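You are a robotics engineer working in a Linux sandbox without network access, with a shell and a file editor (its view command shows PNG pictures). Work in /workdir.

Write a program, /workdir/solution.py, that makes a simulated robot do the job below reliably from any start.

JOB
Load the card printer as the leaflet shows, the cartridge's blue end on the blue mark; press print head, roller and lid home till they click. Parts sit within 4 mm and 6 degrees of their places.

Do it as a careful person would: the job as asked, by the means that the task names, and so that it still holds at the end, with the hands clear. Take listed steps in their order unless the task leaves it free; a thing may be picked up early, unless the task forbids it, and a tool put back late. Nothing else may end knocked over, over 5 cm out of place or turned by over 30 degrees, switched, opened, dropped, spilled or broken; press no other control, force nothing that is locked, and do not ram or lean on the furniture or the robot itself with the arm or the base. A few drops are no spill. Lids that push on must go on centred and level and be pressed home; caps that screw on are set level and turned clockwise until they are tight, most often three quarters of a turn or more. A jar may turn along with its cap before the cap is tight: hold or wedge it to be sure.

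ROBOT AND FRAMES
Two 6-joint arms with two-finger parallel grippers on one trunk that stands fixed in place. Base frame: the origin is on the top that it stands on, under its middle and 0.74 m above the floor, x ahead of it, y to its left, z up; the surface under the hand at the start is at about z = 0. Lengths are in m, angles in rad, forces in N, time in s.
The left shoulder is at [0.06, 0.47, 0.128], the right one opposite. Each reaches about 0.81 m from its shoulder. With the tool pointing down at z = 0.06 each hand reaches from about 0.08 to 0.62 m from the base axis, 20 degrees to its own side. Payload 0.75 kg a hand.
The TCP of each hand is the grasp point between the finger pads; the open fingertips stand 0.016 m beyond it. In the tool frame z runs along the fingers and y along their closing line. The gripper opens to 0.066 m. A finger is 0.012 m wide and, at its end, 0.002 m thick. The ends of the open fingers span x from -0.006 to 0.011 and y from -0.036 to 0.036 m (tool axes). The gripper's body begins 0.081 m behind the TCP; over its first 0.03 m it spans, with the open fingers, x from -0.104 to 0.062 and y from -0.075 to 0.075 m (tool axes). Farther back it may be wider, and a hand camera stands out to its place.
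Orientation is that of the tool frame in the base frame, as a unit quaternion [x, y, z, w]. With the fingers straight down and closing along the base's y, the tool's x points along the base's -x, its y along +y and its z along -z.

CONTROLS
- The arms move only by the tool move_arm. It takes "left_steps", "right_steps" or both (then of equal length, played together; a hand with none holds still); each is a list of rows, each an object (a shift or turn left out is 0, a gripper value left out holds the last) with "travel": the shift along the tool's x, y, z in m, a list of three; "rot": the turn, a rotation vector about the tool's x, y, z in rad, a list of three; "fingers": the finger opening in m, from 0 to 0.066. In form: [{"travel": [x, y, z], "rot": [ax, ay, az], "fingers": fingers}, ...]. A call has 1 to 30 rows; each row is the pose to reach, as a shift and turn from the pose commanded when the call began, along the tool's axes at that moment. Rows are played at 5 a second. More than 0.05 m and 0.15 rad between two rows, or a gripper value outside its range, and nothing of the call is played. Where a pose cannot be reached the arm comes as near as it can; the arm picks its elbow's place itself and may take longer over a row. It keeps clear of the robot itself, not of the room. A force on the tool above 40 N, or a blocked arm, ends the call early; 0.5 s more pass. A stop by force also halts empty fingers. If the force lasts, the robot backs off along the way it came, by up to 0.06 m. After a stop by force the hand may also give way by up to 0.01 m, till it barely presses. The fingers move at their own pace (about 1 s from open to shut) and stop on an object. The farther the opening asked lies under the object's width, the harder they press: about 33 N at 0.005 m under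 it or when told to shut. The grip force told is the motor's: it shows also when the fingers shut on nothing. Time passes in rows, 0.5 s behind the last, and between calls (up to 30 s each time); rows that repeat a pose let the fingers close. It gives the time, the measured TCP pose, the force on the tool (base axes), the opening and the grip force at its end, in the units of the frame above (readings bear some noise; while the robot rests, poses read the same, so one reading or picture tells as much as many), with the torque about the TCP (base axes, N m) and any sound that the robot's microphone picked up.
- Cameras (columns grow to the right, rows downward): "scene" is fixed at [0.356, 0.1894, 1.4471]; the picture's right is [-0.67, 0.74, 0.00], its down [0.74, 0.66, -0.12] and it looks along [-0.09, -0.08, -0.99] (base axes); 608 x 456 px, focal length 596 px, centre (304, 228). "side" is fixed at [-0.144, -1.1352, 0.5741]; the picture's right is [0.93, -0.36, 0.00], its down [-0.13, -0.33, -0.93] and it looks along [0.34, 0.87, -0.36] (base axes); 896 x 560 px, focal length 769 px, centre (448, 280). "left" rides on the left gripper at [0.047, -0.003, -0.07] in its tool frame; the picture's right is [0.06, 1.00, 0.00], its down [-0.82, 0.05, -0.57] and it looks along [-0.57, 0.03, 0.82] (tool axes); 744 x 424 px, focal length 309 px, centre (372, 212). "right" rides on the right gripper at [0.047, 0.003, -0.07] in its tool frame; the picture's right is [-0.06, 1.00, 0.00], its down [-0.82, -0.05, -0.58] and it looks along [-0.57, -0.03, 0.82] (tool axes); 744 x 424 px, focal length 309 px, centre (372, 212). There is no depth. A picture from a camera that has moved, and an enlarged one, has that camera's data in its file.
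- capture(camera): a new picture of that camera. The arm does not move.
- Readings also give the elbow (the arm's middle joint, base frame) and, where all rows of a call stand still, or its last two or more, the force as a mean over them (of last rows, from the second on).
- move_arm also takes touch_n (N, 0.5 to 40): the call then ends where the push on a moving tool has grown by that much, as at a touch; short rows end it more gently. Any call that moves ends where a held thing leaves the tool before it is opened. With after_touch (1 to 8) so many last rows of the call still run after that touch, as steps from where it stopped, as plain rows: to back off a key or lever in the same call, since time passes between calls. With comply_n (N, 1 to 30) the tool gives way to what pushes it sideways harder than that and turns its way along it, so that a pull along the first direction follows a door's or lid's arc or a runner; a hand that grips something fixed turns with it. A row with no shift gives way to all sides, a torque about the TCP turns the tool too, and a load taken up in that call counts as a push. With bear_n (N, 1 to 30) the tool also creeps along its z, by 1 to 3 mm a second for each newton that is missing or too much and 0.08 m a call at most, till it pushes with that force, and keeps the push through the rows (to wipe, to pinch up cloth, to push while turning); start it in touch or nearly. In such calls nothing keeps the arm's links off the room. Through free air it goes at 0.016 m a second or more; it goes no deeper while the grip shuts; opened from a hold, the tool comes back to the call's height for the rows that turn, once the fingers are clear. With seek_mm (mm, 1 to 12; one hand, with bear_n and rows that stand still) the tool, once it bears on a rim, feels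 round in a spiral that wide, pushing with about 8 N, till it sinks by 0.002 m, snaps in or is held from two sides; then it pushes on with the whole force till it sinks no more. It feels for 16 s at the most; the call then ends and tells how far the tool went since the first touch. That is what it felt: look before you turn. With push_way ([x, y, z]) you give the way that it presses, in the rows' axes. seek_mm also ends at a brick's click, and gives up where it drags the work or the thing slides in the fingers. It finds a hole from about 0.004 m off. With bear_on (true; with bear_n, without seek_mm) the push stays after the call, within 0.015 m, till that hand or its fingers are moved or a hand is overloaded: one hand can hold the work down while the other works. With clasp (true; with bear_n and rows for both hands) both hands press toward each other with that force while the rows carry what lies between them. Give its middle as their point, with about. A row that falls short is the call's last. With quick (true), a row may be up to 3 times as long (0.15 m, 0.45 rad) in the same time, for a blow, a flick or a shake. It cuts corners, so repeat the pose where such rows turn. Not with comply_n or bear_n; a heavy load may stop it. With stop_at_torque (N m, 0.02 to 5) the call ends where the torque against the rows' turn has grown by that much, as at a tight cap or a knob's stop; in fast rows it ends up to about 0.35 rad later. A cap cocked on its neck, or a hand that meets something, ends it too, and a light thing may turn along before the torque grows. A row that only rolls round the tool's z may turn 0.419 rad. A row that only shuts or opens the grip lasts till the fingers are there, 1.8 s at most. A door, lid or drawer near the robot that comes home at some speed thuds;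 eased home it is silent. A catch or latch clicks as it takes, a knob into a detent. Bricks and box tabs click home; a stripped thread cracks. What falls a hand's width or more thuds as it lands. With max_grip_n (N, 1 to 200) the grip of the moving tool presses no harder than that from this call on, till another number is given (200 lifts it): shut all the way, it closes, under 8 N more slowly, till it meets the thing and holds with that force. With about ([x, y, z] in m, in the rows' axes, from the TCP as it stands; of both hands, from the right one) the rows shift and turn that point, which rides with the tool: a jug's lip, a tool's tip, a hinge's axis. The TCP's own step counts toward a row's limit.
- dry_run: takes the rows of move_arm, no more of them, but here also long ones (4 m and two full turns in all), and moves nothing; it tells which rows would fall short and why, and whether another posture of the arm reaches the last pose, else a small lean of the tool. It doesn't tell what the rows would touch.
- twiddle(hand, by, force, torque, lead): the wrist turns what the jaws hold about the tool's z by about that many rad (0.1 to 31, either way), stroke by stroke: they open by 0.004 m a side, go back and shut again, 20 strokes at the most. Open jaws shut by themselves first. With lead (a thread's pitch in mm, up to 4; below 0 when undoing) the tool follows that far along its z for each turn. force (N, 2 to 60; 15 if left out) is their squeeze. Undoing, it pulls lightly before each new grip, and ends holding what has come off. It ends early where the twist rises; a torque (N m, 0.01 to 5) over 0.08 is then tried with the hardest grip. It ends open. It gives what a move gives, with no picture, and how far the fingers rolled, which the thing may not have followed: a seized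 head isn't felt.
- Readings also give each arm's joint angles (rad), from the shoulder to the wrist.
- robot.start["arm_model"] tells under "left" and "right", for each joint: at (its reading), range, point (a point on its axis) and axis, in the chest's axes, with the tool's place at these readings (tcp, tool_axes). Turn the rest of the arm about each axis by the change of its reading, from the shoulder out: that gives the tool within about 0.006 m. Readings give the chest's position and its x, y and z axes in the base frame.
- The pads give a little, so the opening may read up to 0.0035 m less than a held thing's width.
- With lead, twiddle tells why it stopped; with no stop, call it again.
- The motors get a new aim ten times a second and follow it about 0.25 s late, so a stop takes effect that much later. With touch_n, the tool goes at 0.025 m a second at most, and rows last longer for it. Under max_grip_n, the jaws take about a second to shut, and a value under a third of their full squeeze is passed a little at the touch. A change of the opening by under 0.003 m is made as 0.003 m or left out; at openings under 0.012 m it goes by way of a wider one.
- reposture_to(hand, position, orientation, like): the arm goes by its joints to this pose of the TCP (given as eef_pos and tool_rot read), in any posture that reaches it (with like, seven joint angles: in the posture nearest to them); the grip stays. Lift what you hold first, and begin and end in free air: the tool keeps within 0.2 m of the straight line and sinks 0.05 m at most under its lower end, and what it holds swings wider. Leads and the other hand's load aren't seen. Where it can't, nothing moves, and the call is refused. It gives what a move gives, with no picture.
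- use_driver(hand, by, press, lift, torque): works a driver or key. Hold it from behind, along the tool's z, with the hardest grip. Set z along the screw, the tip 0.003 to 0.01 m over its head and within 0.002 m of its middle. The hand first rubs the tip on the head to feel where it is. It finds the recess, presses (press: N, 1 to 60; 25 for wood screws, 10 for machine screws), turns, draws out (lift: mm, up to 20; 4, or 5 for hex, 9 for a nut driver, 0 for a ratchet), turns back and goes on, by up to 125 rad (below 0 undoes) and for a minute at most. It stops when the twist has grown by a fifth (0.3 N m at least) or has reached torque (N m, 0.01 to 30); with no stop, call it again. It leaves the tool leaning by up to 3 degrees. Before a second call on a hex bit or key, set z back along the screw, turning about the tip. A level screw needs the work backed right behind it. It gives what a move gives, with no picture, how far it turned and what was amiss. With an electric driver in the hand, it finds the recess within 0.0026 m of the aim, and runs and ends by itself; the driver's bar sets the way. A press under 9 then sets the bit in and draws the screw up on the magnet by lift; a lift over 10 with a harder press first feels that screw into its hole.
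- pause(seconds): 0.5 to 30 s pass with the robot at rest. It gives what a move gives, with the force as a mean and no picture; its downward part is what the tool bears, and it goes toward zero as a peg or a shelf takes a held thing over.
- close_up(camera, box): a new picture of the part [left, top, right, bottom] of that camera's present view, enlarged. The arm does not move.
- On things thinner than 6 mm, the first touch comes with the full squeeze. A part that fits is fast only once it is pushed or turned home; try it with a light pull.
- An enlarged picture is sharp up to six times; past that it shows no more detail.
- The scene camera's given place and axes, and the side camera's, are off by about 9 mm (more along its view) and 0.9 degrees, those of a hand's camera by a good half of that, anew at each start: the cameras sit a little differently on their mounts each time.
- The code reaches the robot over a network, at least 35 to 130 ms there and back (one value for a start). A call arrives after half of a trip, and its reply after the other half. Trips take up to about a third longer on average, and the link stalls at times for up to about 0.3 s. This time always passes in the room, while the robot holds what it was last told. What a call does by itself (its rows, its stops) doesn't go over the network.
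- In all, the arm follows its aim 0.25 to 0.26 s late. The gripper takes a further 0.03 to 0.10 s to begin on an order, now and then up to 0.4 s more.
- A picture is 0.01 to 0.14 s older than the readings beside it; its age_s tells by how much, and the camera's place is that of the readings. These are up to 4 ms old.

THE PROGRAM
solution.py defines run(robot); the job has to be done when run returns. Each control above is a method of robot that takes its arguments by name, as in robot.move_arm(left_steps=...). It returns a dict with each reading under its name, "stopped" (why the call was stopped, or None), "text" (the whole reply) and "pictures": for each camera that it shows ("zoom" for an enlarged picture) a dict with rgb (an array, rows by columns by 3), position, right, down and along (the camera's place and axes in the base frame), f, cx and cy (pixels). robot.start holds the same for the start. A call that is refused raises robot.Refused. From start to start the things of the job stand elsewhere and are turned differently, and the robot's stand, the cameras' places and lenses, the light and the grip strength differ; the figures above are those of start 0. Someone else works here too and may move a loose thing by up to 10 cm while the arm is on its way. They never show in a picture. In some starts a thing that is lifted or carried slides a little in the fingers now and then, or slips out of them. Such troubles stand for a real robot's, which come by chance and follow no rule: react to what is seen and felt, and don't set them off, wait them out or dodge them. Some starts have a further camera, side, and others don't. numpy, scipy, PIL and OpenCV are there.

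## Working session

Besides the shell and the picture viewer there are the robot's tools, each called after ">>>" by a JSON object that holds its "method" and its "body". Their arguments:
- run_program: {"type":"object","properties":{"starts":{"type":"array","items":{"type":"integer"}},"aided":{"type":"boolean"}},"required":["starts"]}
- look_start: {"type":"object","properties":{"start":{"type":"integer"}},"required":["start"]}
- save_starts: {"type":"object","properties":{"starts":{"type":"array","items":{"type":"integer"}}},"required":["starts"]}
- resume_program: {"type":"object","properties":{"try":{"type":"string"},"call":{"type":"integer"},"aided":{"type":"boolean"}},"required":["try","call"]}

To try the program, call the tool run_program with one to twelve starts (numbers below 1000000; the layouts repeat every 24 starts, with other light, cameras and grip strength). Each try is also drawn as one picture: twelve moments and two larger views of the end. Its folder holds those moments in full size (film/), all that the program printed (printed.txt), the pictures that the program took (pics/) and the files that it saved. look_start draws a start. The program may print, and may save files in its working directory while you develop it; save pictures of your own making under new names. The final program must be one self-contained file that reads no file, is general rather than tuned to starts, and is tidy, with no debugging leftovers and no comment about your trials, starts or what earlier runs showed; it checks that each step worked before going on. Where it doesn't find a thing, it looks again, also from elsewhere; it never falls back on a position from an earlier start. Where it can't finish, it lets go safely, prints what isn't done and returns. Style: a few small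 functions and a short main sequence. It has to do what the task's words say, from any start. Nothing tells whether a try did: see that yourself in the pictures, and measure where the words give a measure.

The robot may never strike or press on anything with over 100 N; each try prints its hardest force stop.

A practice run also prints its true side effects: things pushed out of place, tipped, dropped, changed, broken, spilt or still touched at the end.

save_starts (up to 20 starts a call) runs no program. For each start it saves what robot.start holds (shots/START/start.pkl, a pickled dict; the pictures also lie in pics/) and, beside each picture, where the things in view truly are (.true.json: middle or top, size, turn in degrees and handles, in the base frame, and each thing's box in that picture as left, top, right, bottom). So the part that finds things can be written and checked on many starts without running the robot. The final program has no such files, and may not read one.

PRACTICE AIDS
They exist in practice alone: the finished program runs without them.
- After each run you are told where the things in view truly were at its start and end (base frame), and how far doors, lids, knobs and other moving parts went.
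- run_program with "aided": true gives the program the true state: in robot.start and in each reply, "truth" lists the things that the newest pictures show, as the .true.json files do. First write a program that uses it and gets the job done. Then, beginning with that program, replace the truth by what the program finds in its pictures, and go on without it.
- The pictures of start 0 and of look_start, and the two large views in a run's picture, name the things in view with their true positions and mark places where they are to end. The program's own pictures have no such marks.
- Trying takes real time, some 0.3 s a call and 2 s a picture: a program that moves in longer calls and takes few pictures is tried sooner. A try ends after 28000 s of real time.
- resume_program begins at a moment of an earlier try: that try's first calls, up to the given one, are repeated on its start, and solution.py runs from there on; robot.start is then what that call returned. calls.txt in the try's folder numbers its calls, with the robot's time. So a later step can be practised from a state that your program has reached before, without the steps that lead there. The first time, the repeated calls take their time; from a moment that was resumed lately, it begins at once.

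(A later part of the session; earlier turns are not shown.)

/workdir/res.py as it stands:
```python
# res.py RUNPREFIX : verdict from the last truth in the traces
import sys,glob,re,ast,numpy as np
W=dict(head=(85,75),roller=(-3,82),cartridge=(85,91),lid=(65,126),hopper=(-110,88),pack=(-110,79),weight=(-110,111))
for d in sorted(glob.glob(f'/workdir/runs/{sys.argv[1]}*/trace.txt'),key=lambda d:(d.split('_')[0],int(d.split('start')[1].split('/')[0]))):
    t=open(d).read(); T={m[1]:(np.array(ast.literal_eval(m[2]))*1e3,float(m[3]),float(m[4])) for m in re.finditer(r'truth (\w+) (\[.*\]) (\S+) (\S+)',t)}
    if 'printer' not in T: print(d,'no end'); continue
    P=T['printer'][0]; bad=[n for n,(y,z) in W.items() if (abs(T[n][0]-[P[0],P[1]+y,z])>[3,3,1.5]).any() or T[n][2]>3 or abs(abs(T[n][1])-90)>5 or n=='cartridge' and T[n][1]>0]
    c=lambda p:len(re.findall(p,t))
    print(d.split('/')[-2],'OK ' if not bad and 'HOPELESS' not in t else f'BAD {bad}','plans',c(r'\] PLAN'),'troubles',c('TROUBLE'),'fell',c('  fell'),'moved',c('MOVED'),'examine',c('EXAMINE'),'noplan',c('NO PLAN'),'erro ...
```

>>> {"method": "run_program", "body": {"starts": [96,97,98,99,100,101,102], "aided": true}}

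```text
start 96: the program ran to its end; ended at 914 s after 411 calls; force stops 0; side effects: none; picture: runs/036_start96/film.png
truly, at the start (base frame, m): ribbon cartridge middle [0.349, 0.266, 0.031], turned -5.0 degrees; card hopper middle [0.162, -0.159, 0.028], turned 96.0 degrees; blank card pack middle [0.255, 0.377, 0.015], turned -41.0 degrees; card weight middle [0.118, 0.225, 0.017], turned 6.0 degrees; print head middle [0.413, 0.098, 0.012], turned -174.0 degrees; cleaning roller middle [0.56, 0.336, 0.01], turned 46.0 degrees; printer lid middle [0.328, -0.341, 0.028], turned -93.0 degrees; card printer middle [0.305, -0.015, 0.053], turned -90.0 degrees; card printer leaflet middle [0.564, 0.009, 0.133], turned -86.0 degrees
truly, at the end (base frame, m): ribbon cartridge middle [0.305, 0.07, 0.091], turned -90.0 degrees; card hopper middle [0.306, -0.125, 0.088], turned -90.0 degrees; blank card pack middle [0.305, -0.125, 0.079], turned 90.0 degrees; card weight middle [0.307, -0.124, 0.111], turned 90.0 degrees; print head middle [0.305, 0.07, 0.075], turned -90.0 degrees; cleaning roller middle [0.305, -0.018, 0.082], turned -90.0 degrees; printer lid middle [0.305, 0.05, 0.126], turned 90.0 degrees

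start 97: the program ran to its end; ended at 961 s after 398 calls; force stops 0; side effects: none; picture: runs/036_start97/film.png
truly, at the start (base frame, m): ribbon cartridge middle [0.411, 0.225, 0.031], turned -83.0 degrees; card hopper middle [0.188, -0.2, 0.028], turned 140.0 degrees; blank card pack middle [0.167, 0.267, 0.015], turned 108.0 degrees; card weight middle [0.323, 0.387, 0.017], turned 88.0 degrees; print head middle [0.171, 0.147, 0.012], turned 83.0 degrees; cleaning roller middle [0.184, -0.05, 0.01], turned -40.0 degrees; printer lid middle [0.487, -0.389, 0.028], turned 79.0 degrees; card printer middle [0.355, -0.065, 0.053], turned -90.0 degrees; card printer leaflet middle [0.605, -0.037, 0.133], turned -87.0 degrees
truly, at the end (base frame, m): ribbon cartridge middle [0.355, 0.02, 0.091], turned -90.0 degrees; card hopper middle [0.355, -0.176, 0.088], turned -90.0 degrees; blank card pack middle [0.355, -0.175, 0.079], turned 90.0 degrees; card weight middle [0.353, -0.176, 0.111], turned 90.0 degrees; print head middle [0.355, 0.02, 0.075], turned -90.0 degrees; cleaning roller middle [0.355, -0.068, 0.082], turned -90.0 degrees; printer lid middle [0.355, 0.0, 0.126], turned -90.0 degrees

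start 98: the program ran to its end; ended at 1060 s after 418 calls; force stops 0; side effects: none; picture: runs/036_start98/film.png
truly, at the start (base frame, m): ribbon cartridge middle [0.417, 0.22, 0.031], turned 7.0 degrees; card hopper middle [0.112, -0.141, 0.028], turned -85.0 degrees; blank card pack middle [0.358, 0.446, 0.015], turned -148.0 degrees; card weight middle [0.615, 0.306, 0.017], turned -121.0 degrees; print head middle [0.31, 0.283, 0.012], turned -173.0 degrees; cleaning roller middle [0.222, 0.247, 0.01], turned 93.0 degrees; printer lid middle [0.402, -0.401, 0.028], turned 98.0 degrees; card printer middle [0.355, -0.015, 0.053], turned -90.0 degrees; card printer leaflet middle [0.612, -0.014, 0.133], turned -92.0 degrees
truly, at the end (base frame, m): ribbon cartridge middle [0.354, 0.07, 0.091], turned -90.0 degrees; card hopper middle [0.355, -0.126, 0.088], turned -90.0 degrees; blank card pack middle [0.356, -0.125, 0.079], turned -90.0 degrees; card weight middle [0.355, -0.126, 0.111], turned -90.0 degrees; print head middle [0.355, 0.07, 0.075], turned -90.0 degrees; cleaning roller middle [0.355, -0.018, 0.082], turned 90.0 degrees; printer lid middle [0.355, 0.05, 0.126], turned -90.0 degrees

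start 99: the program ran to its end; ended at 888 s after 390 calls; force stops 0; side effects: none; picture: runs/036_start99/film.png
truly, at the start (base frame, m): ribbon cartridge middle [0.56, 0.34, 0.031], turned 77.0 degrees; card hopper middle [0.116, -0.07, 0.028], turned 145.0 degrees; blank card pack middle [0.386, 0.304, 0.015], turned -64.0 degrees; card weight middle [0.487, 0.113, 0.017], turned 101.0 degrees; print head middle [0.168, 0.317, 0.012], turned -140.0 degrees; cleaning roller middle [0.599, 0.456, 0.01], turned 99.0 degrees; printer lid middle [0.444, -0.347, 0.028], turned 96.0 degrees; card printer middle [0.355, 0.035, 0.053], turned -90.0 degrees; card printer leaflet middle [0.634, 0.04, 0.133], turned -90.0 degrees
truly, at the end (base frame, m): ribbon cartridge middle [0.356, 0.12, 0.091], turned -90.0 degrees; card hopper middle [0.355, -0.076, 0.088], turned 90.0 degrees; blank card pack middle [0.356, -0.075, 0.079], turned 89.0 degrees; card weight middle [0.355, -0.077, 0.111], turned 90.0 degrees; print head middle [0.355, 0.12, 0.075], turned -90.0 degrees; cleaning roller middle [0.355, 0.032, 0.082], turned 90.0 degrees; printer lid middle [0.355, 0.1, 0.126], turned 90.0 degrees

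start 100: the program ran to its end; ended at 913 s after 389 calls; force stops 0; side effects: none; picture: runs/036_start100/film.png
truly, at the start (base frame, m): ribbon cartridge middle [0.535, 0.224, 0.031], turned -109.0 degrees; card hopper middle [0.128, -0.118, 0.028], turned 34.0 degrees; blank card pack middle [0.377, 0.412, 0.015], turned -50.0 degrees; card weight middle [0.262, 0.215, 0.017], turned 5.0 degrees; print head middle [0.167, 0.144, 0.012], turned -135.0 degrees; cleaning roller middle [0.145, 0.018, 0.01], turned -49.0 degrees; printer lid middle [0.388, -0.465, 0.028], turned 109.0 degrees; card printer middle [0.305, -0.065, 0.053], turned -90.0 degrees; card printer leaflet middle [0.545, -0.087, 0.133], turned -89.0 degrees
truly, at the end (base frame, m): ribbon cartridge middle [0.305, 0.02, 0.091], turned -90.0 degrees; card hopper middle [0.305, -0.175, 0.088], turned 90.0 degrees; blank card pack middle [0.305, -0.175, 0.079], turned -90.0 degrees; card weight middle [0.304, -0.174, 0.111], turned -90.0 degrees; print head middle [0.305, 0.02, 0.075], turned 90.0 degrees; cleaning roller middle [0.305, -0.068, 0.082], turned 90.0 degrees; printer lid middle [0.305, 0.0, 0.126], turned -90.0 degrees

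start 101: the program ran to its end; ended at 1000 s after 409 calls; force stops 0; side effects: none; picture: runs/036_start101/film.png
truly, at the start (base frame, m): ribbon cartridge middle [0.299, 0.196, 0.031], turned -81.0 degrees; card hopper middle [0.174, -0.165, 0.028], turned -134.0 degrees; blank card pack middle [0.256, 0.334, 0.015], turned 153.0 degrees; card weight middle [0.398, 0.274, 0.017], turned 81.0 degrees; print head middle [0.163, -0.02, 0.012], turned -155.0 degrees; cleaning roller middle [0.179, 0.131, 0.01], turned -60.0 degrees; printer lid middle [0.274, -0.395, 0.028], turned 42.0 degrees; card printer middle [0.355, -0.065, 0.053], turned -90.0 degrees; card printer leaflet middle [0.564, 0.069, 0.133], turned -94.0 degrees
truly, at the end (base frame, m): ribbon cartridge middle [0.355, 0.02, 0.091], turned -90.0 degrees; card hopper middle [0.355, -0.175, 0.088], turned -90.0 degrees; blank card pack middle [0.356, -0.175, 0.079], turned -90.0 degrees; card weight middle [0.354, -0.176, 0.111], turned -90.0 degrees; print head middle [0.355, 0.02, 0.075], turned 90.0 degrees; cleaning roller middle [0.355, -0.068, 0.082], turned 90.0 degrees; printer lid middle [0.355, 0.0, 0.126], turned -90.0 degrees

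start 102: the program ran to its end; ended at 876 s after 361 calls; force stops 0; side effects: none; picture: runs/036_start102/film.png
truly, at the start (base frame, m): ribbon cartridge middle [0.406, 0.221, 0.031], turned -82.0 degrees; card hopper middle [0.16, -0.06, 0.028], turned -50.0 degrees; blank card pack middle [0.335, 0.377, 0.015], turned -159.0 degrees; card weight middle [0.267, 0.206, 0.017], turned -17.0 degrees; print head middle [0.137, 0.202, 0.012], turned -127.0 degrees; cleaning roller middle [0.177, 0.107, 0.01], turned -179.0 degrees; printer lid middle [0.33, -0.398, 0.028], turned -120.0 degrees; card printer middle [0.355, -0.065, 0.053], turned -90.0 degrees; card printer leaflet middle [0.569, -0.119, 0.133], turned -91.0 degrees
truly, at the end (base frame, m): ribbon cartridge middle [0.354, 0.02, 0.091], turned -90.0 degrees; card hopper middle [0.356, -0.176, 0.088], turned 90.0 degrees; blank card pack middle [0.356, -0.175, 0.079], turned -90.0 degrees; card weight middle [0.357, -0.176, 0.111], turned -91.0 degrees; print head middle [0.355, 0.02, 0.075], turned 90.0 degrees; cleaning roller middle [0.355, -0.068, 0.082], turned 90.0 degrees; printer lid middle [0.355, 0.0, 0.126], turned 90.0 degrees
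```

```bash
cd /workdir && ls && cat inject.json && python3 res.py 036 && wc -l core.py src/*.py && diff core.py cand_b.py && echo same
```

```text
__pycache__
a.txt
b.txt
ba0.pkl
ba0.py
build.py
cal.py
cal2.py
cal_o.py
cal_p.py
calp.pkl
cand_a.py
cand_b.py
cf1.py
cf2.py
cf3.py
col.py
core.py
d1.pkl
d1.py
d2.py
d3.py
d4.py
d5.py
d6.py
dev.py
e1.py
ed.py
f1.py
fallback_pre7.py
g1.py
h1.py
h10.py
h2.pkl
h2.py
h3.py
h4.py
h5.pkl
h5.py
h6.py
h7.py
h8.pkl
h8.py
h9.py
hs1.py
hs2.py
hs3.py
hs4.py
hs5.py
id1.py
id2.py
id3.py
id4.py
id5.py
id6.py
inject.json
k0.py
k1.py
k2.py
kc1.pkl
kc1.py
kc2.py
kc3.py
kc4.py
kin.py
lf.py
lib0.py
lst.py
m0.png
m1.png
m1.py
mont.py
mp.py
ov.py
p1.py
p2.py
p3.py
p4.py
p5.py
p6.py
p7.py
pics
plot.py
probe_dry.py
probe_post.py
res.py
rp1.py
rp2.py
rp3.py
runs
sh.sh
shots
sm.sh
solution.py
src
src_ok1
src_ok2
src_ok3
src_ok4
src_old1
src_pre6
src_pre7
start0
stub.py
t1.pkl
t1.py
t10.py
t11.py
t12.py
t13.py
t14.py
t15.py
t16.py
t17.py
t18.py
t19.py
t2.py
t3.py
t4.py
t5.py
t6.py
t7.py
t8.py
t8c.py
t9.py
v.png
v1.png
v2.png
vis.py
w1.py
w2.py
w3.py
wrap.py
{"cap":5000,"held":1}
036_start96 OK  plans 13 troubles 0 fell 0 moved 0 examine 0 noplan 0  real 1062s
036_start97 OK  plans 13 troubles 0 fell 0 moved 1 examine 0 noplan 0  real 1248s
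036_start98 OK  plans 13 troubles 2 fell 2 moved 0 examine 0 noplan 0  real 1254s
036_start99 OK  plans 12 troubles 0 fell 0 moved 0 examine 0 noplan 0  real 1036s
036_start100 OK  plans 12 troubles 0 fell 0 moved 0 examine 0 noplan 0  real 1170s
036_start101 OK  plans 12 troubles 0 fell 0 moved 0 examine 0 noplan 0  real 1247s
036_start102 OK  plans 11 troubles 0 fell 0 moved 0 examine 0 noplan 0  real 1060s
  1856 core.py
   147 src/a_geometry.py
   260 src/b_shapes.py
   246 src/c_vision.py
    93 src/d_belief.py
   110 src/e_arm.py
   364 src/f_look.py
   263 src/g_plan.py
   359 src/h_task.py
  3698 total
same
```

```bash
cd /workdir; cat stub.py; cat solution.py
```

```text
run 034/035: mis-seat injection recovered (src_ok4, cand_b.py). cf2.py = confirm replay. used starts also 36-43,47
import sys; sys.path.insert(0,'/workdir')
from wrap import run
import sys; sys.path.insert(0,'/workdir')
from wrap import run
```

>>> {"method": "run_program", "body": {"starts": [103,104,105,106,107,108,109], "aided": true}}

```text
start 103: the program ran to its end; ended at 891 s after 417 calls; force stops 0; side effects: none; picture: runs/037_start103/film.png
truly, at the start (base frame, m): ribbon cartridge middle [0.338, 0.322, 0.031], turned -126.0 degrees; card hopper middle [0.179, -0.153, 0.028], turned 123.0 degrees; blank card pack middle [0.517, 0.387, 0.015], turned -23.0 degrees; card weight middle [0.107, 0.169, 0.017], turned 167.0 degrees; print head middle [0.269, 0.514, 0.012], turned -159.0 degrees; cleaning roller middle [0.155, 0.336, 0.01], turned -171.0 degrees; printer lid middle [0.417, -0.329, 0.028], turned 8.0 degrees
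truly, at the end (base frame, m): ribbon cartridge middle [0.355, 0.12, 0.091], turned -90.0 degrees; card hopper middle [0.355, -0.075, 0.088], turned -90.0 degrees; blank card pack middle [0.354, -0.075, 0.079], turned -91.0 degrees; card weight middle [0.353, -0.076, 0.111], turned 90.0 degrees; print head middle [0.355, 0.12, 0.075], turned -90.0 degrees; cleaning roller middle [0.355, 0.032, 0.082], turned 90.0 degrees; printer lid middle [0.355, 0.1, 0.126], turned -90.0 degrees

start 104: the program ran to its end; ended at 1111 s after 475 calls; force stops 0; side effects: none; picture: runs/037_start104/film.png
truly, at the start (base frame, m): ribbon cartridge middle [0.384, 0.211, 0.031], turned -18.0 degrees; card hopper middle [0.169, -0.117, 0.028], turned 91.0 degrees; blank card pack middle [0.195, 0.195, 0.015], turned -59.0 degrees; card weight middle [0.4, 0.332, 0.017], turned 16.0 degrees; print head middle [0.486, -0.078, 0.012], turned -20.0 degrees; cleaning roller middle [0.153, 0.047, 0.01], turned 16.0 degrees; printer lid middle [0.398, -0.387, 0.028], turned 169.0 degrees; card printer middle [0.355, -0.065, 0.053], turned -90.0 degrees; card printer leaflet middle [0.625, -0.045, 0.133], turned -90.0 degrees
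truly, at the end (base frame, m): ribbon cartridge middle [0.355, 0.021, 0.091], turned -90.0 degrees; card hopper middle [0.355, -0.175, 0.088], turned 90.0 degrees; blank card pack middle [0.356, -0.176, 0.079], turned 91.0 degrees; card weight middle [0.354, -0.174, 0.111], turned -90.0 degrees; print head middle [0.355, 0.02, 0.075], turned -90.0 degrees; cleaning roller middle [0.355, -0.068, 0.082], turned -90.0 degrees; printer lid middle [0.355, 0.0, 0.126], turned 90.0 degrees

start 105: the program ran to its end; ended at 988 s after 406 calls; force stops 0; side effects: none; picture: runs/037_start105/film.png
truly, at the start (base frame, m): ribbon cartridge middle [0.404, 0.28, 0.031], turned -17.0 degrees; card hopper middle [0.185, -0.198, 0.028], turned 76.0 degrees; blank card pack middle [0.139, 0.201, 0.015], turned 75.0 degrees; card weight middle [0.402, 0.414, 0.017], turned -37.0 degrees; print head middle [0.238, 0.116, 0.012], turned -160.0 degrees; cleaning roller middle [0.147, 0.319, 0.01], turned 113.0 degrees; printer lid middle [0.428, -0.375, 0.028], turned -36.0 degrees; card printer middle [0.355, -0.015, 0.053], turned -90.0 degrees; card printer leaflet middle [0.606, 0.015, 0.133], turned -90.0 degrees
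truly, at the end (base frame, m): ribbon cartridge middle [0.355, 0.071, 0.091], turned -90.0 degrees; card hopper middle [0.356, -0.125, 0.088], turned -90.0 degrees; blank card pack middle [0.356, -0.125, 0.079], turned 90.0 degrees; card weight middle [0.355, -0.126, 0.111], turned 89.0 degrees; print head middle [0.355, 0.07, 0.075], turned -90.0 degrees; cleaning roller middle [0.355, -0.018, 0.082], turned 90.0 degrees; printer lid middle [0.355, 0.05, 0.126], turned 90.0 degrees

start 106: the program ran to its end; ended at 933 s after 426 calls; force stops 0; side effects: none; picture: runs/037_start106/film.png
truly, at the start (base frame, m): ribbon cartridge middle [0.169, 0.242, 0.031], turned 6.0 degrees; card hopper middle [0.179, -0.085, 0.028], turned 5.0 degrees; blank card pack middle [0.218, 0.473, 0.015], turned 116.0 degrees; card weight middle [0.391, 0.292, 0.017], turned 180.0 degrees; print head middle [0.532, 0.316, 0.012], turned 167.0 degrees; cleaning roller middle [0.311, 0.388, 0.01], turned -93.0 degrees; printer lid middle [0.459, -0.331, 0.028], turned 166.0 degrees; card printer middle [0.355, 0.035, 0.053], turned -90.0 degrees
truly, at the end (base frame, m): ribbon cartridge middle [0.355, 0.12, 0.091], turned -90.0 degrees; card hopper middle [0.355, -0.076, 0.088], turned 90.0 degrees; blank card pack middle [0.355, -0.076, 0.079], turned 90.0 degrees; card weight middle [0.356, -0.075, 0.111], turned 90.0 degrees; print head middle [0.355, 0.12, 0.075], turned -90.0 degrees; cleaning roller middle [0.355, 0.032, 0.082], turned 90.0 degrees; printer lid middle [0.355, 0.1, 0.126], turned -90.0 degrees

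start 107: the program ran to its end; ended at 894 s after 394 calls; force stops 0; side effects: none; picture: runs/037_start107/film.png
truly, at the start (base frame, m): ribbon cartridge middle [0.446, 0.216, 0.031], turned 89.0 degrees; card hopper middle [0.224, -0.337, 0.028], turned -95.0 degrees; blank card pack middle [0.374, 0.412, 0.015], turned -174.0 degrees; card weight middle [0.29, 0.269, 0.017], turned 3.0 degrees; print head middle [0.603, 0.336, 0.012], turned 178.0 degrees; cleaning roller middle [0.216, 0.156, 0.01], turned -16.0 degrees; printer lid middle [0.542, -0.419, 0.028], turned -11.0 degrees; card printer middle [0.355, -0.065, 0.053], turned -90.0 degrees; card printer leaflet middle [0.621, -0.068, 0.133], turned -89.0 degrees
truly, at the end (base frame, m): ribbon cartridge middle [0.355, 0.019, 0.091], turned -90.0 degrees; card hopper middle [0.355, -0.176, 0.088], turned 90.0 degrees; blank card pack middle [0.355, -0.175, 0.079], turned 90.0 degrees; card weight middle [0.356, -0.174, 0.111], turned 90.0 degrees; print head middle [0.355, 0.02, 0.075], turned 90.0 degrees; cleaning roller middle [0.355, -0.068, 0.082], turned -90.0 degrees; printer lid middle [0.355, 0.0, 0.126], turned 90.0 degrees

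start 108: the program ran to its end; ended at 796 s after 385 calls; force stops 0; side effects: none; picture: runs/037_start108/film.png
truly, at the start (base frame, m): ribbon cartridge middle [0.329, 0.295, 0.031], turned 166.0 degrees; card hopper middle [0.178, -0.229, 0.028], turned 36.0 degrees; blank card pack middle [0.152, 0.044, 0.015], turned 149.0 degrees; card weight middle [0.568, 0.328, 0.017], turned -153.0 degrees; print head middle [0.47, 0.191, 0.012], turned -10.0 degrees; cleaning roller middle [0.244, 0.496, 0.01], turned 148.0 degrees; printer lid middle [0.362, -0.442, 0.028], turned -31.0 degrees; card printer middle [0.355, -0.015, 0.053], turned -90.0 degrees; card printer leaflet middle [0.613, -0.037, 0.133], turned -87.0 degrees
truly, at the end (base frame, m): ribbon cartridge middle [0.355, 0.07, 0.091], turned -90.0 degrees; card hopper middle [0.355, -0.125, 0.088], turned -90.0 degrees; blank card pack middle [0.356, -0.125, 0.079], turned 90.0 degrees; card weight middle [0.354, -0.124, 0.111], turned 90.0 degrees; print head middle [0.355, 0.07, 0.075], turned 90.0 degrees; cleaning roller middle [0.355, -0.018, 0.082], turned 90.0 degrees; printer lid middle [0.355, 0.05, 0.126], turned -90.0 degrees

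start 109: the program ran to its end; ended at 961 s after 399 calls; force stops 0; side effects: none; picture: runs/037_start109/film.png
truly, at the start (base frame, m): ribbon cartridge middle [0.398, 0.322, 0.031], turned 139.0 degrees; card hopper middle [0.159, -0.2, 0.028], turned -43.0 degrees; blank card pack middle [0.03, 0.14, 0.015], turned -114.0 degrees; card weight middle [0.252, 0.456, 0.017], turned -97.0 degrees; print head middle [0.19, 0.02, 0.012], turned 171.0 degrees; cleaning roller middle [0.137, 0.15, 0.01], turned -12.0 degrees; printer lid middle [0.362, -0.375, 0.028], turned 109.0 degrees; card printer middle [0.305, -0.015, 0.053], turned -90.0 degrees; card printer leaflet middle [0.56, 0.006, 0.133], turned -85.0 degrees
truly, at the end (base frame, m): ribbon cartridge middle [0.304, 0.071, 0.091], turned -90.0 degrees; card hopper middle [0.306, -0.125, 0.088], turned 90.0 degrees; blank card pack middle [0.306, -0.125, 0.079], turned 90.0 degrees; card weight middle [0.305, -0.125, 0.111], turned 90.0 degrees; print head middle [0.305, 0.07, 0.075], turned -90.0 degrees; cleaning roller middle [0.305, -0.018, 0.082], turned 90.0 degrees; printer lid middle [0.305, 0.05, 0.126], turned -90.0 degrees
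```

```bash
cd /workdir && python3 res.py 037 && cat res.py && cat runs/037_start103/printed.txt | tail; ls runs/037_start103 | head -30
```

```text
037_start103 OK  plans 14 troubles 0 fell 0 moved 2 examine 0 noplan 0  real 1050s
037_start104 OK  plans 14 troubles 1 fell 0 moved 1 examine 0 noplan 0  real 1363s
037_start105 OK  plans 13 troubles 1 fell 0 moved 1 examine 0 noplan 0  real 1173s
037_start106 OK  plans 14 troubles 0 fell 0 moved 1 examine 0 noplan 0  real 1052s
037_start107 OK  plans 12 troubles 0 fell 0 moved 0 examine 0 noplan 0  real 1038s
037_start108 OK  plans 12 troubles 0 fell 0 moved 0 examine 0 noplan 0  real 904s
037_start109 OK  plans 12 troubles 0 fell 0 moved 0 examine 0 noplan 0  real 1126s
# res.py RUNPREFIX : verdict from the last truth in the traces
import sys,glob,re,ast,numpy as np
W=dict(head=(85,75),roller=(-3,82),cartridge=(85,91),lid=(65,126),hopper=(-110,88),pack=(-110,79),weight=(-110,111))
for d in sorted(glob.glob(f'/workdir/runs/{sys.argv[1]}*/trace.txt'),key=lambda d:(d.split('_')[0],int(d.split('start')[1].split('/')[0]))):
    t=open(d).read(); T={m[1]:(np.array(ast.literal_eval(m[2]))*1e3,float(m[3]),float(m[4])) for m in re.finditer(r'truth (\w+) (\[.*\]) (\S+) (\S+)',t)}
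    if 'printer' not in T: print(d,'no end'); continue
    P=T['printer'][0]; bad=[n for n,(y,z) in W.items() if (abs(T[n][0]-[P[0],P[1]+y,z])>[3,3,1.5]).any() or T[n][2]>3 or abs(abs(T[n][1])-90)>5 or n=='cartridge' and T[n][1]>0]
    c=lambda p:len(re.findall(p,t))
    print(d.split('/')[-2],'OK ' if not bad and 'HOPELESS' not in t else f'BAD {bad}','plans',c(r'\] PLAN'),'troubles',c('TROUBLE'),'fell',c('  fell'),'moved',c('MOVED'),'examine',c('EXAMINE'),'noplan',c('NO PLAN'),'error'*c('Traceback'),re.search(r'real \d+s',t)[0])
calls.txt
confirm.pkl
film
film.png
first.pkl
held.pkl
o001.jpg
o002.jpg
o003.jpg
o004.jpg
o005.jpg
o006.jpg
o007.jpg
o008.jpg
o009.jpg
o010.jpg
o011.jpg
o012.jpg
o013.jpg
o014.jpg
o015.jpg
o016.jpg
o017.jpg
o018.jpg
o019.jpg
o020.jpg
o021.jpg
o022.jpg
o023.jpg
o024.jpg
```

```bash
cd /workdir && cat src/h_task.py
```

```text
# ---------------------------------------------------------------- the job

# Where the left hand looks around from (the right one mirrors it): x, y, heading and lean.
LOOKOUTS = [(0.2, 0.25, -30, 10), (0.25, 0.12, -70, 5), (0.3, 0.42, 0, 0), (0.2, 0.5, -90, 0), (0.42, 0.33, -90, 5),
            (0.36, 0.25, -170, 0), (0.3, 0.25, 80, 0)]


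def use(cell, hand):
    """The arm of that hand, with the other one out of its way."""
    park(cell, cell.arms['left' if hand == 'right' else 'right'])
    return cell.arms[hand]


def look_around(cell, lookouts, *wanted):
    for hand, side in SIDE.items():
        for x, y, heading, tilt in lookouts:
            T = shift(x, y * side, 0.27) @ turn(2, heading * side * DEG) @ turn(1, -tilt * DEG) @ DOWN
            travel(cell, use(cell, hand), T)
            cell.look(hand, *wanted)


def find(cell, *wanted):
    """Search from one place after another till none of these things is lost; for others, look once from above."""
    for k, lookout in enumerate(LOOKOUTS):
        if cell.lost.intersection(wanted if k else SHAPES):
            park(cell, *cell.arms.values())
            cell.look('scene', *SHAPES)
        if cell.lost.intersection(wanted):
            look_around(cell, [lookout], *wanted)
        for name in cell.lost.intersection(wanted, SEATS):
            if name in cell.known() or k > 3:
                cell.dropped.setdefault(name, [])
    return cell.lost.isdisjoint(wanted)


def look_at(cell, arm, name):
    """Whether the hand's camera sees the part; for a dropped one, all ways that it may lie are weighed anew."""
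    cell.lost |= cell.dropped.keys() & {name}
    return name in cell.look(arm.hand, name)


def draw_near(cell, name, witnesses):
    """Bring a hand's camera close to a part, on another side than these views. Gives its arm, if one gets there."""
    shape, obstacles = SHAPES[name], obstacles_but(cell, name)
    middle = apply(cell.belief.pose(name), shape.bounds().mean(0))
    sides = [unit(witness.pose[:3, 3] - middle) for witness in witnesses]

    def cost(hand, T):
        eye, room = (T @ cell.mounts[hand])[:3, 3], clearance(cell, obstacles, hand, cell.belief.posture(hand, T), OPEN)
        hidden = distances(obstacles, np.linspace(eye, middle, 40)).min() < 0
        alike = max((side @ unit(eye - middle) for side in sides), default=0)
        return 0.5 * strain(cell, hand, T[None], OPEN)[0] + 10 * max(0, 1.5 - room) + 3 * hidden + 4 * alike

    ahead = inv(shift(*[0.047, 0, -0.07] + (0.11 + 1.5 * shape.bounds().max()) * np.array([-0.42, 0, 0.91])))
    poses = [shift(*middle) @ turn(2, heading * DEG) @ turn(1, tilt * DEG) @ DOWN @ ahead
             for heading in range(0, 360, 20) for tilt in (-25, 0, 25)]
    price, hand, T = min(((cost(hand, T), hand, T) for hand in SIDE for T in poses), key=lambda item: item[0])
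    if price < 12:
        arm = use(cell, hand)
        arm.grip(OPEN)
        travel(cell, arm, T)
        return arm


def confirm(cell, arm, name):
    """Look from two sides at a part that was let go in its place, and see whether another pose there fits it better."""
    witnesses = [cell.witness(arm.hand, name)]
    if arm := draw_near(cell, name, witnesses):
        witnesses.append(cell.witness(arm.hand, name))
    seat = cell.belief.pose(name)
    rests = RESTS[name] if name == 'pack' else RESTS[name][:1]  # The pack also fits into the hopper on its side.
    starts = [(seat, spreads(1.5, 1.5))] + [(seat @ centred(name, rest), 1.5 * FALLEN) for rest, _ in rests]
    fits = [testimony(witnesses[::order], T, covariance(T, sigma)) for T, sigma in starts for order in (1, -1)]
    score, T = max(fits, key=lambda fit: fit[0] + 0.03 * near(fit[1], seat, 4, 4.5))
    if not (in_place := near(T, seat, 4, 4.5)):
        cell.belief.put(name, None, T, FALLEN / 2)
    cell.sight(name, witnesses[-1].view)
    if score < (GOOD if in_place else 0.58) or not near(T, seat, 25, 20):
        cell.lose(name)


def seat_near(cell, name, T):
    """The part's pose in its holder when it is seated, whichever way round is nearer to pose T."""
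    return min(twins(name, SEATS[name].pose), key=lambda S: norm(gap(cell.belief.pose(SEATS[name].holder) @ S, T)))


def seated(cell, name):
    """Whether the part is known to sit in its place; if so, it is from then on kept as a part of its holder."""
    belief, seat = cell.belief, SEATS[name]
    if name in cell.lost or seat.clicks and name not in cell.clicked:
        return False
    M, doubt = belief.expect(name, seat.holder)
    off = abs(gap(seat_near(cell, name, belief.pose(name)), M)) + np.sqrt(np.diag(doubt))
    if (off > spreads((4, 4, 3.5), 4.5)).any():
        return False
    belief.put(name, seat.holder, M, spreads(0.8, 0.8))
    return True


def fallen(cell, name):
    """Note that a part is somewhere under where it was last thought to be."""
    T, obstacles = cell.belief.pose(name), obstacles_but(cell, name) + [(EYE, TABLE)]
    points = apply(T, cloud(box_corners(SHAPES[name]) * [0.85, 0.85, 1], 0.005))
    T = shift(z=-next(h for h in itertools.count(0, 0.002) if distances(obstacles, points - [0, 0, h]).min() < 0)) @ T
    cell.belief.put(name, None, *((rested(name, T), RESTING) if on_table(T) else (T, FALLEN)))
    cell.lose(name)


def next_move(cell, name, failures):
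    """Find a part and plan for it; a dropped one needs two witnesses, and more if there seems no way to move it."""
    for looks in range(5):
        if not find(cell, 'printer', name):
            raise Hopeless('nowhere to be seen: ' + ', '.join(cell.lost.intersection(['printer', name])))
        if name not in cell.dropped or len(cell.dropped[name]) > 1 or looks > 1:
            move = plan(cell, name, failures)
            if move:
                return move
            cell.dropped.setdefault(name, [])
        if arm := draw_near(cell, name, cell.dropped[name]):
            look_at(cell, arm, name)
    raise Hopeless(f'no hand can move the {name}')


def reach_for(cell, name, failures):
    """Bring a hand over a part, till it is seen where the plan has it and nothing else has been moved."""
    for attempt in range(5):
        move = next_move(cell, name, failures)
        arm, planned, lost = use(cell, move.grasp.hand), cell.belief.pose(name), set(cell.lost)
        arm.grip(OPEN)
        try:
            if move.last:
                travel(cell, arm, shift(z=LIFT) @ move.goal @ move.grasp.tool)
                cell.look(arm.hand)
            travel(cell, arm, planned @ move.pick @ BACK)
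        except Trouble:
            failures.append((move.grasp, 4))
            continue
        cell.belief.loosen(name, spreads((3, 3, 0.7), (0.3, 0.3, 2)), inv(planned) @ shift(*planned[:3, 3]))
        if not look_at(cell, arm, name):
            cell.lost.add(name)
            failures.append((move.grasp, 0.3))
        elif near(planned, cell.belief.pose(name), 12, 8) and (cell.lost <= lost or attempt > 1):
            return arm, move
    raise Trouble(f'the {name} is not where it was seen')


def pick_up(cell, arm, name, move):
    belief, grasp, arm.grasp = cell.belief, move.grasp, move.grasp
    arm.grip(grasp.opening)
    arm.line(belief.pose(name) @ move.pick @ shift(z=-0.025))
    if name not in cell.look(arm.hand):
        raise Trouble(f'the {name} has gone', 0.3)
    T = belief.pose(name) @ move.pick
    arm.settle(T, 1.5 * MM, T @ shift(z=-0.028))
    miss = untwist(inv(belief.pose(arm.hand) @ PAD) @ T @ PAD)
    if norm(miss[:3]) > 5 * MM:
        raise Trouble(f'the fingers do not get round the {name}')
    arm.grip(0., max_grip_n=SEATS[name].grip)
    if not arm.holds(grasp.thickness):
        raise Trouble(f'the fingers missed the {name}')
    cell.hold(name, arm, PAD @ twist(miss * [1, 0, 1, 0, 1, 0]) @ inv(PAD) @ inv(grasp.tool))
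    cell.clicked.discard(name)
    cell.dropped.pop(name, None)
    cell.lost_at.pop(name, None)
    arm.line(shift(z=LIFT) @ T)


class Carry:
    """A part in a hand, on its way to a pose in its holder (None: on the table)."""

    def __init__(self, cell, arm, holder, goal):
        self.cell, self.arm, self.holder, self.goal = cell, arm, holder, goal
        self.belief, self.grasp, self.name, self.aside = cell.belief, arm.grasp, arm.grasp.part, EYE

    def target(self):
        return self.aside @ self.belief.pose(self.holder) @ self.goal

    def tool(self, height):
        """The tool's pose at which the part is so high above its target."""
        return shift(z=height) @ self.target() @ inv(self.belief.local[self.name])

    def off(self):
        return gap(self.target(), self.belief.pose(self.name))

    def check(self):
        """See that the part is still held, how it sits, and that the hand can put it down like that."""
        cell, arm = self.cell, self.arm
        if not arm.holds(self.grasp.thickness):
            raise Trouble(f'the {self.name} has slipped out', SLIP)
        cell.look(arm.hand)
        if norm(untwist(self.belief.local[self.name] @ self.grasp.tool)[3:]) > 5 * DEG:
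            T, obstacles = self.tool(0), obstacles_but(cell, self.name)
            room = clearance(cell, obstacles, arm.hand, self.belief.posture(arm.hand, T), arm.width)
            if room < 0 or np.isinf(strain(cell, arm.hand, T[None], arm.width, 0.1)[0]):
                raise Trouble(f'the {self.name} has turned in the fingers', 0.5)

    def arrive(self, height):
        self.check()
        travel(self.cell, self.arm, self.tool(max(LIFT, height + 0.01)))
        self.check()
        self.arm.line(self.tool(height))
        self.check()

    def let_go(self, pose, sigma):
        self.arm.follow([self.arm.q] * 2, free=False)
        self.arm.grip(self.grasp.opening)
        self.belief.put(self.name, self.holder, pose, sigma)
        self.arm.line(self.belief.pose(self.arm.hand) @ BACK)
        self.arm.grasp = None

    def set_down(self):
        """Lower the part till the table holds the hand back, let go, and see how it has come to rest."""
        self.arrive(16 * MM)
        for height in np.arange(6, -15, -4) * MM:
            self.arm.line(self.tool(height), 3 * MM, free=False)
            if self.off()[2] > height + (3.5 if height > 0 else 2) * MM:
                break
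        self.let_go(rested(self.name, self.belief.pose(self.name)), spreads((2, 2, 0.2), (0.1, 0.1, 3)))
        self.cell.lost |= {self.name}.intersection(SMALL)
        if rarity_of(self.name, self.goal) > USUAL:
            self.cell.lose(self.name)
        self.cell.look(self.arm.hand, self.name)

    def line_up(self, height):
        for _ in range(3):
            self.arm.settle(self.tool(height), 0.8 * MM, self.tool(height + 8 * MM))
            self.check()
            off = self.off()
            if abs(off[2] - height) < 2 * MM and norm(off[:2]) < 1.2 * MM and norm(off[3:]) < 1.5 * DEG:
                break

    def askew(self):
        return norm(self.off()[3:5]) > 3.5 * DEG

    def sinks_to(self, height):
        """Lower the part, feeling round where it catches. If it tips, the next try aims away from its high side."""
        for radius in (0, 2 * MM, 3.5 * MM):
            T = self.tool(height - MM)
            if radius:
                circle = [shift(radius * np.cos(a), radius * np.sin(a)) @ T for a in np.arange(9) * np.pi / 4]
                self.arm.follow([self.belief.posture(self.arm.hand, V) for V in circle + [T]], free=False)
            else:
                self.arm.line(T, 3 * MM, free=False)
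            if self.arm.clicked:
                return True
            self.check()
            if self.askew():
                self.aside = shift(*1.5 * MM * unit(np.cross(self.off()[3:], [0, 0, 1]))) @ self.aside
                return False
            if self.off()[2] < height + 3 * MM:
                return True
        return False

    def press(self):
        """Push down harder and harder till it clicks, or the robot stops the push."""
        with contextlib.suppress(Trouble):
            for force in (8, 14, 20, 25, 30, 35, 40):
                if not self.arm.clicked:
                    T = self.tool(self.off()[2] - MM)
                    self.arm.follow([self.belief.posture(self.arm.hand, T)] * 3, force, free=False)
        return self.arm.clicked

    def goes_in(self, seat):
        self.line_up(seat.depth + 4 * MM)
        if seat.clicks:
            self.sinks_to(0)
            return self.arm.clicked or not self.askew() and self.press()
        return self.sinks_to(max(0, seat.depth - 12 * MM)) and (seat.depth < 12 * MM or self.sinks_to(0))

    def insert(self):
        seat, self.arm.clicked = SEATS[self.name], False
        self.arrive(seat.depth + 0.012)
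        for _ in range(3):
            if self.goes_in(seat):
                break
            self.arm.line(self.tool(seat.depth + 0.012))
            self.check()
        else:
            raise Trouble(f'the {self.name} does not go in')
        if seat.clicks:
            self.cell.clicked.add(self.name)
            self.let_go(self.goal, spreads(0.6, 0.6))
            self.cell.look(self.arm.hand)
        else:
            self.let_go(self.goal, spreads(1.5, 2))
            confirm(self.cell, self.arm, self.name)


def recover(cell, arm):
    """Get the hand empty and clear, and its part back on the table if it is still held."""
    grasp, name = arm.grasp, arm.grasp.part
    arm.follow([arm.q] * 8, free=False)
    if cell.load_of(arm.hand) and arm.holds(grasp.thickness):
        arm.line(shift(z=LIFT) @ cell.belief.pose(arm.hand))
        return Carry(cell, arm, None, resting_place(cell, arm.hand, name, grasp.opening)).set_down()
    if cell.load_of(arm.hand):
        fallen(cell, name)
    cell.lose(name)
    arm.grip(max(grasp.opening, arm.width))
    if cell.belief.pose(arm.hand)[2, 3] < 0.2:
        arm.line(cell.belief.pose(arm.hand) @ BACK)
    arm.grasp = None


def load(cell, name):
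    """Move a part, and move it again, till it is seen in its place."""
    failures = []
    for _ in range(25):
        try:
            for arm in cell.busy():
                recover(cell, arm)
            if seated(cell, name):
                return
            arm, move = reach_for(cell, name, failures)
            if seated(cell, name):
                return
            pick_up(cell, arm, name, move)
            if move.last:
                Carry(cell, arm, SEATS[name].holder, seat_near(cell, name, move.goal)).insert()
            else:
                Carry(cell, arm, None, move.goal).set_down()
                failures.append((move.grasp, SLIP))
        except Trouble as trouble:
            failures += [(arm.grasp, trouble.blame) for arm in cell.busy()]
    raise Hopeless(f'the {name} does not go into its place')


def survey(cell):
    for hand in SIDE:
        cell.picture(hand)
    park(cell, *cell.arms.values())
    cell.look('scene', *SHAPES)
    look_around(cell, LOOKOUTS[:2], *SHAPES)
    find(cell, *SHAPES)
    park(cell, *cell.arms.values())
    cell.look('scene', *SHAPES)
    if not cell.lost and not cell.dropped:
        cell.note_clutter()


def withdraw(cell):
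    """Put down what is still held, and take both hands away."""
    for _ in range(3):
        with contextlib.suppress(Trouble, Hopeless, cell.robot.Refused):
            for arm in cell.busy():
                recover(cell, arm)
            return park(cell, *cell.arms.values())


def run(robot):
    cell, to_load = Cell(robot), list(SEATS)
    try:
        survey(cell)
        while to_load:
            load(cell, to_load[0])
            to_load.pop(0)
    except (Trouble, Hopeless, robot.Refused) as reason:
        print(f'Not loaded: {", ".join(to_load)} ({reason}).')
    withdraw(cell)
```

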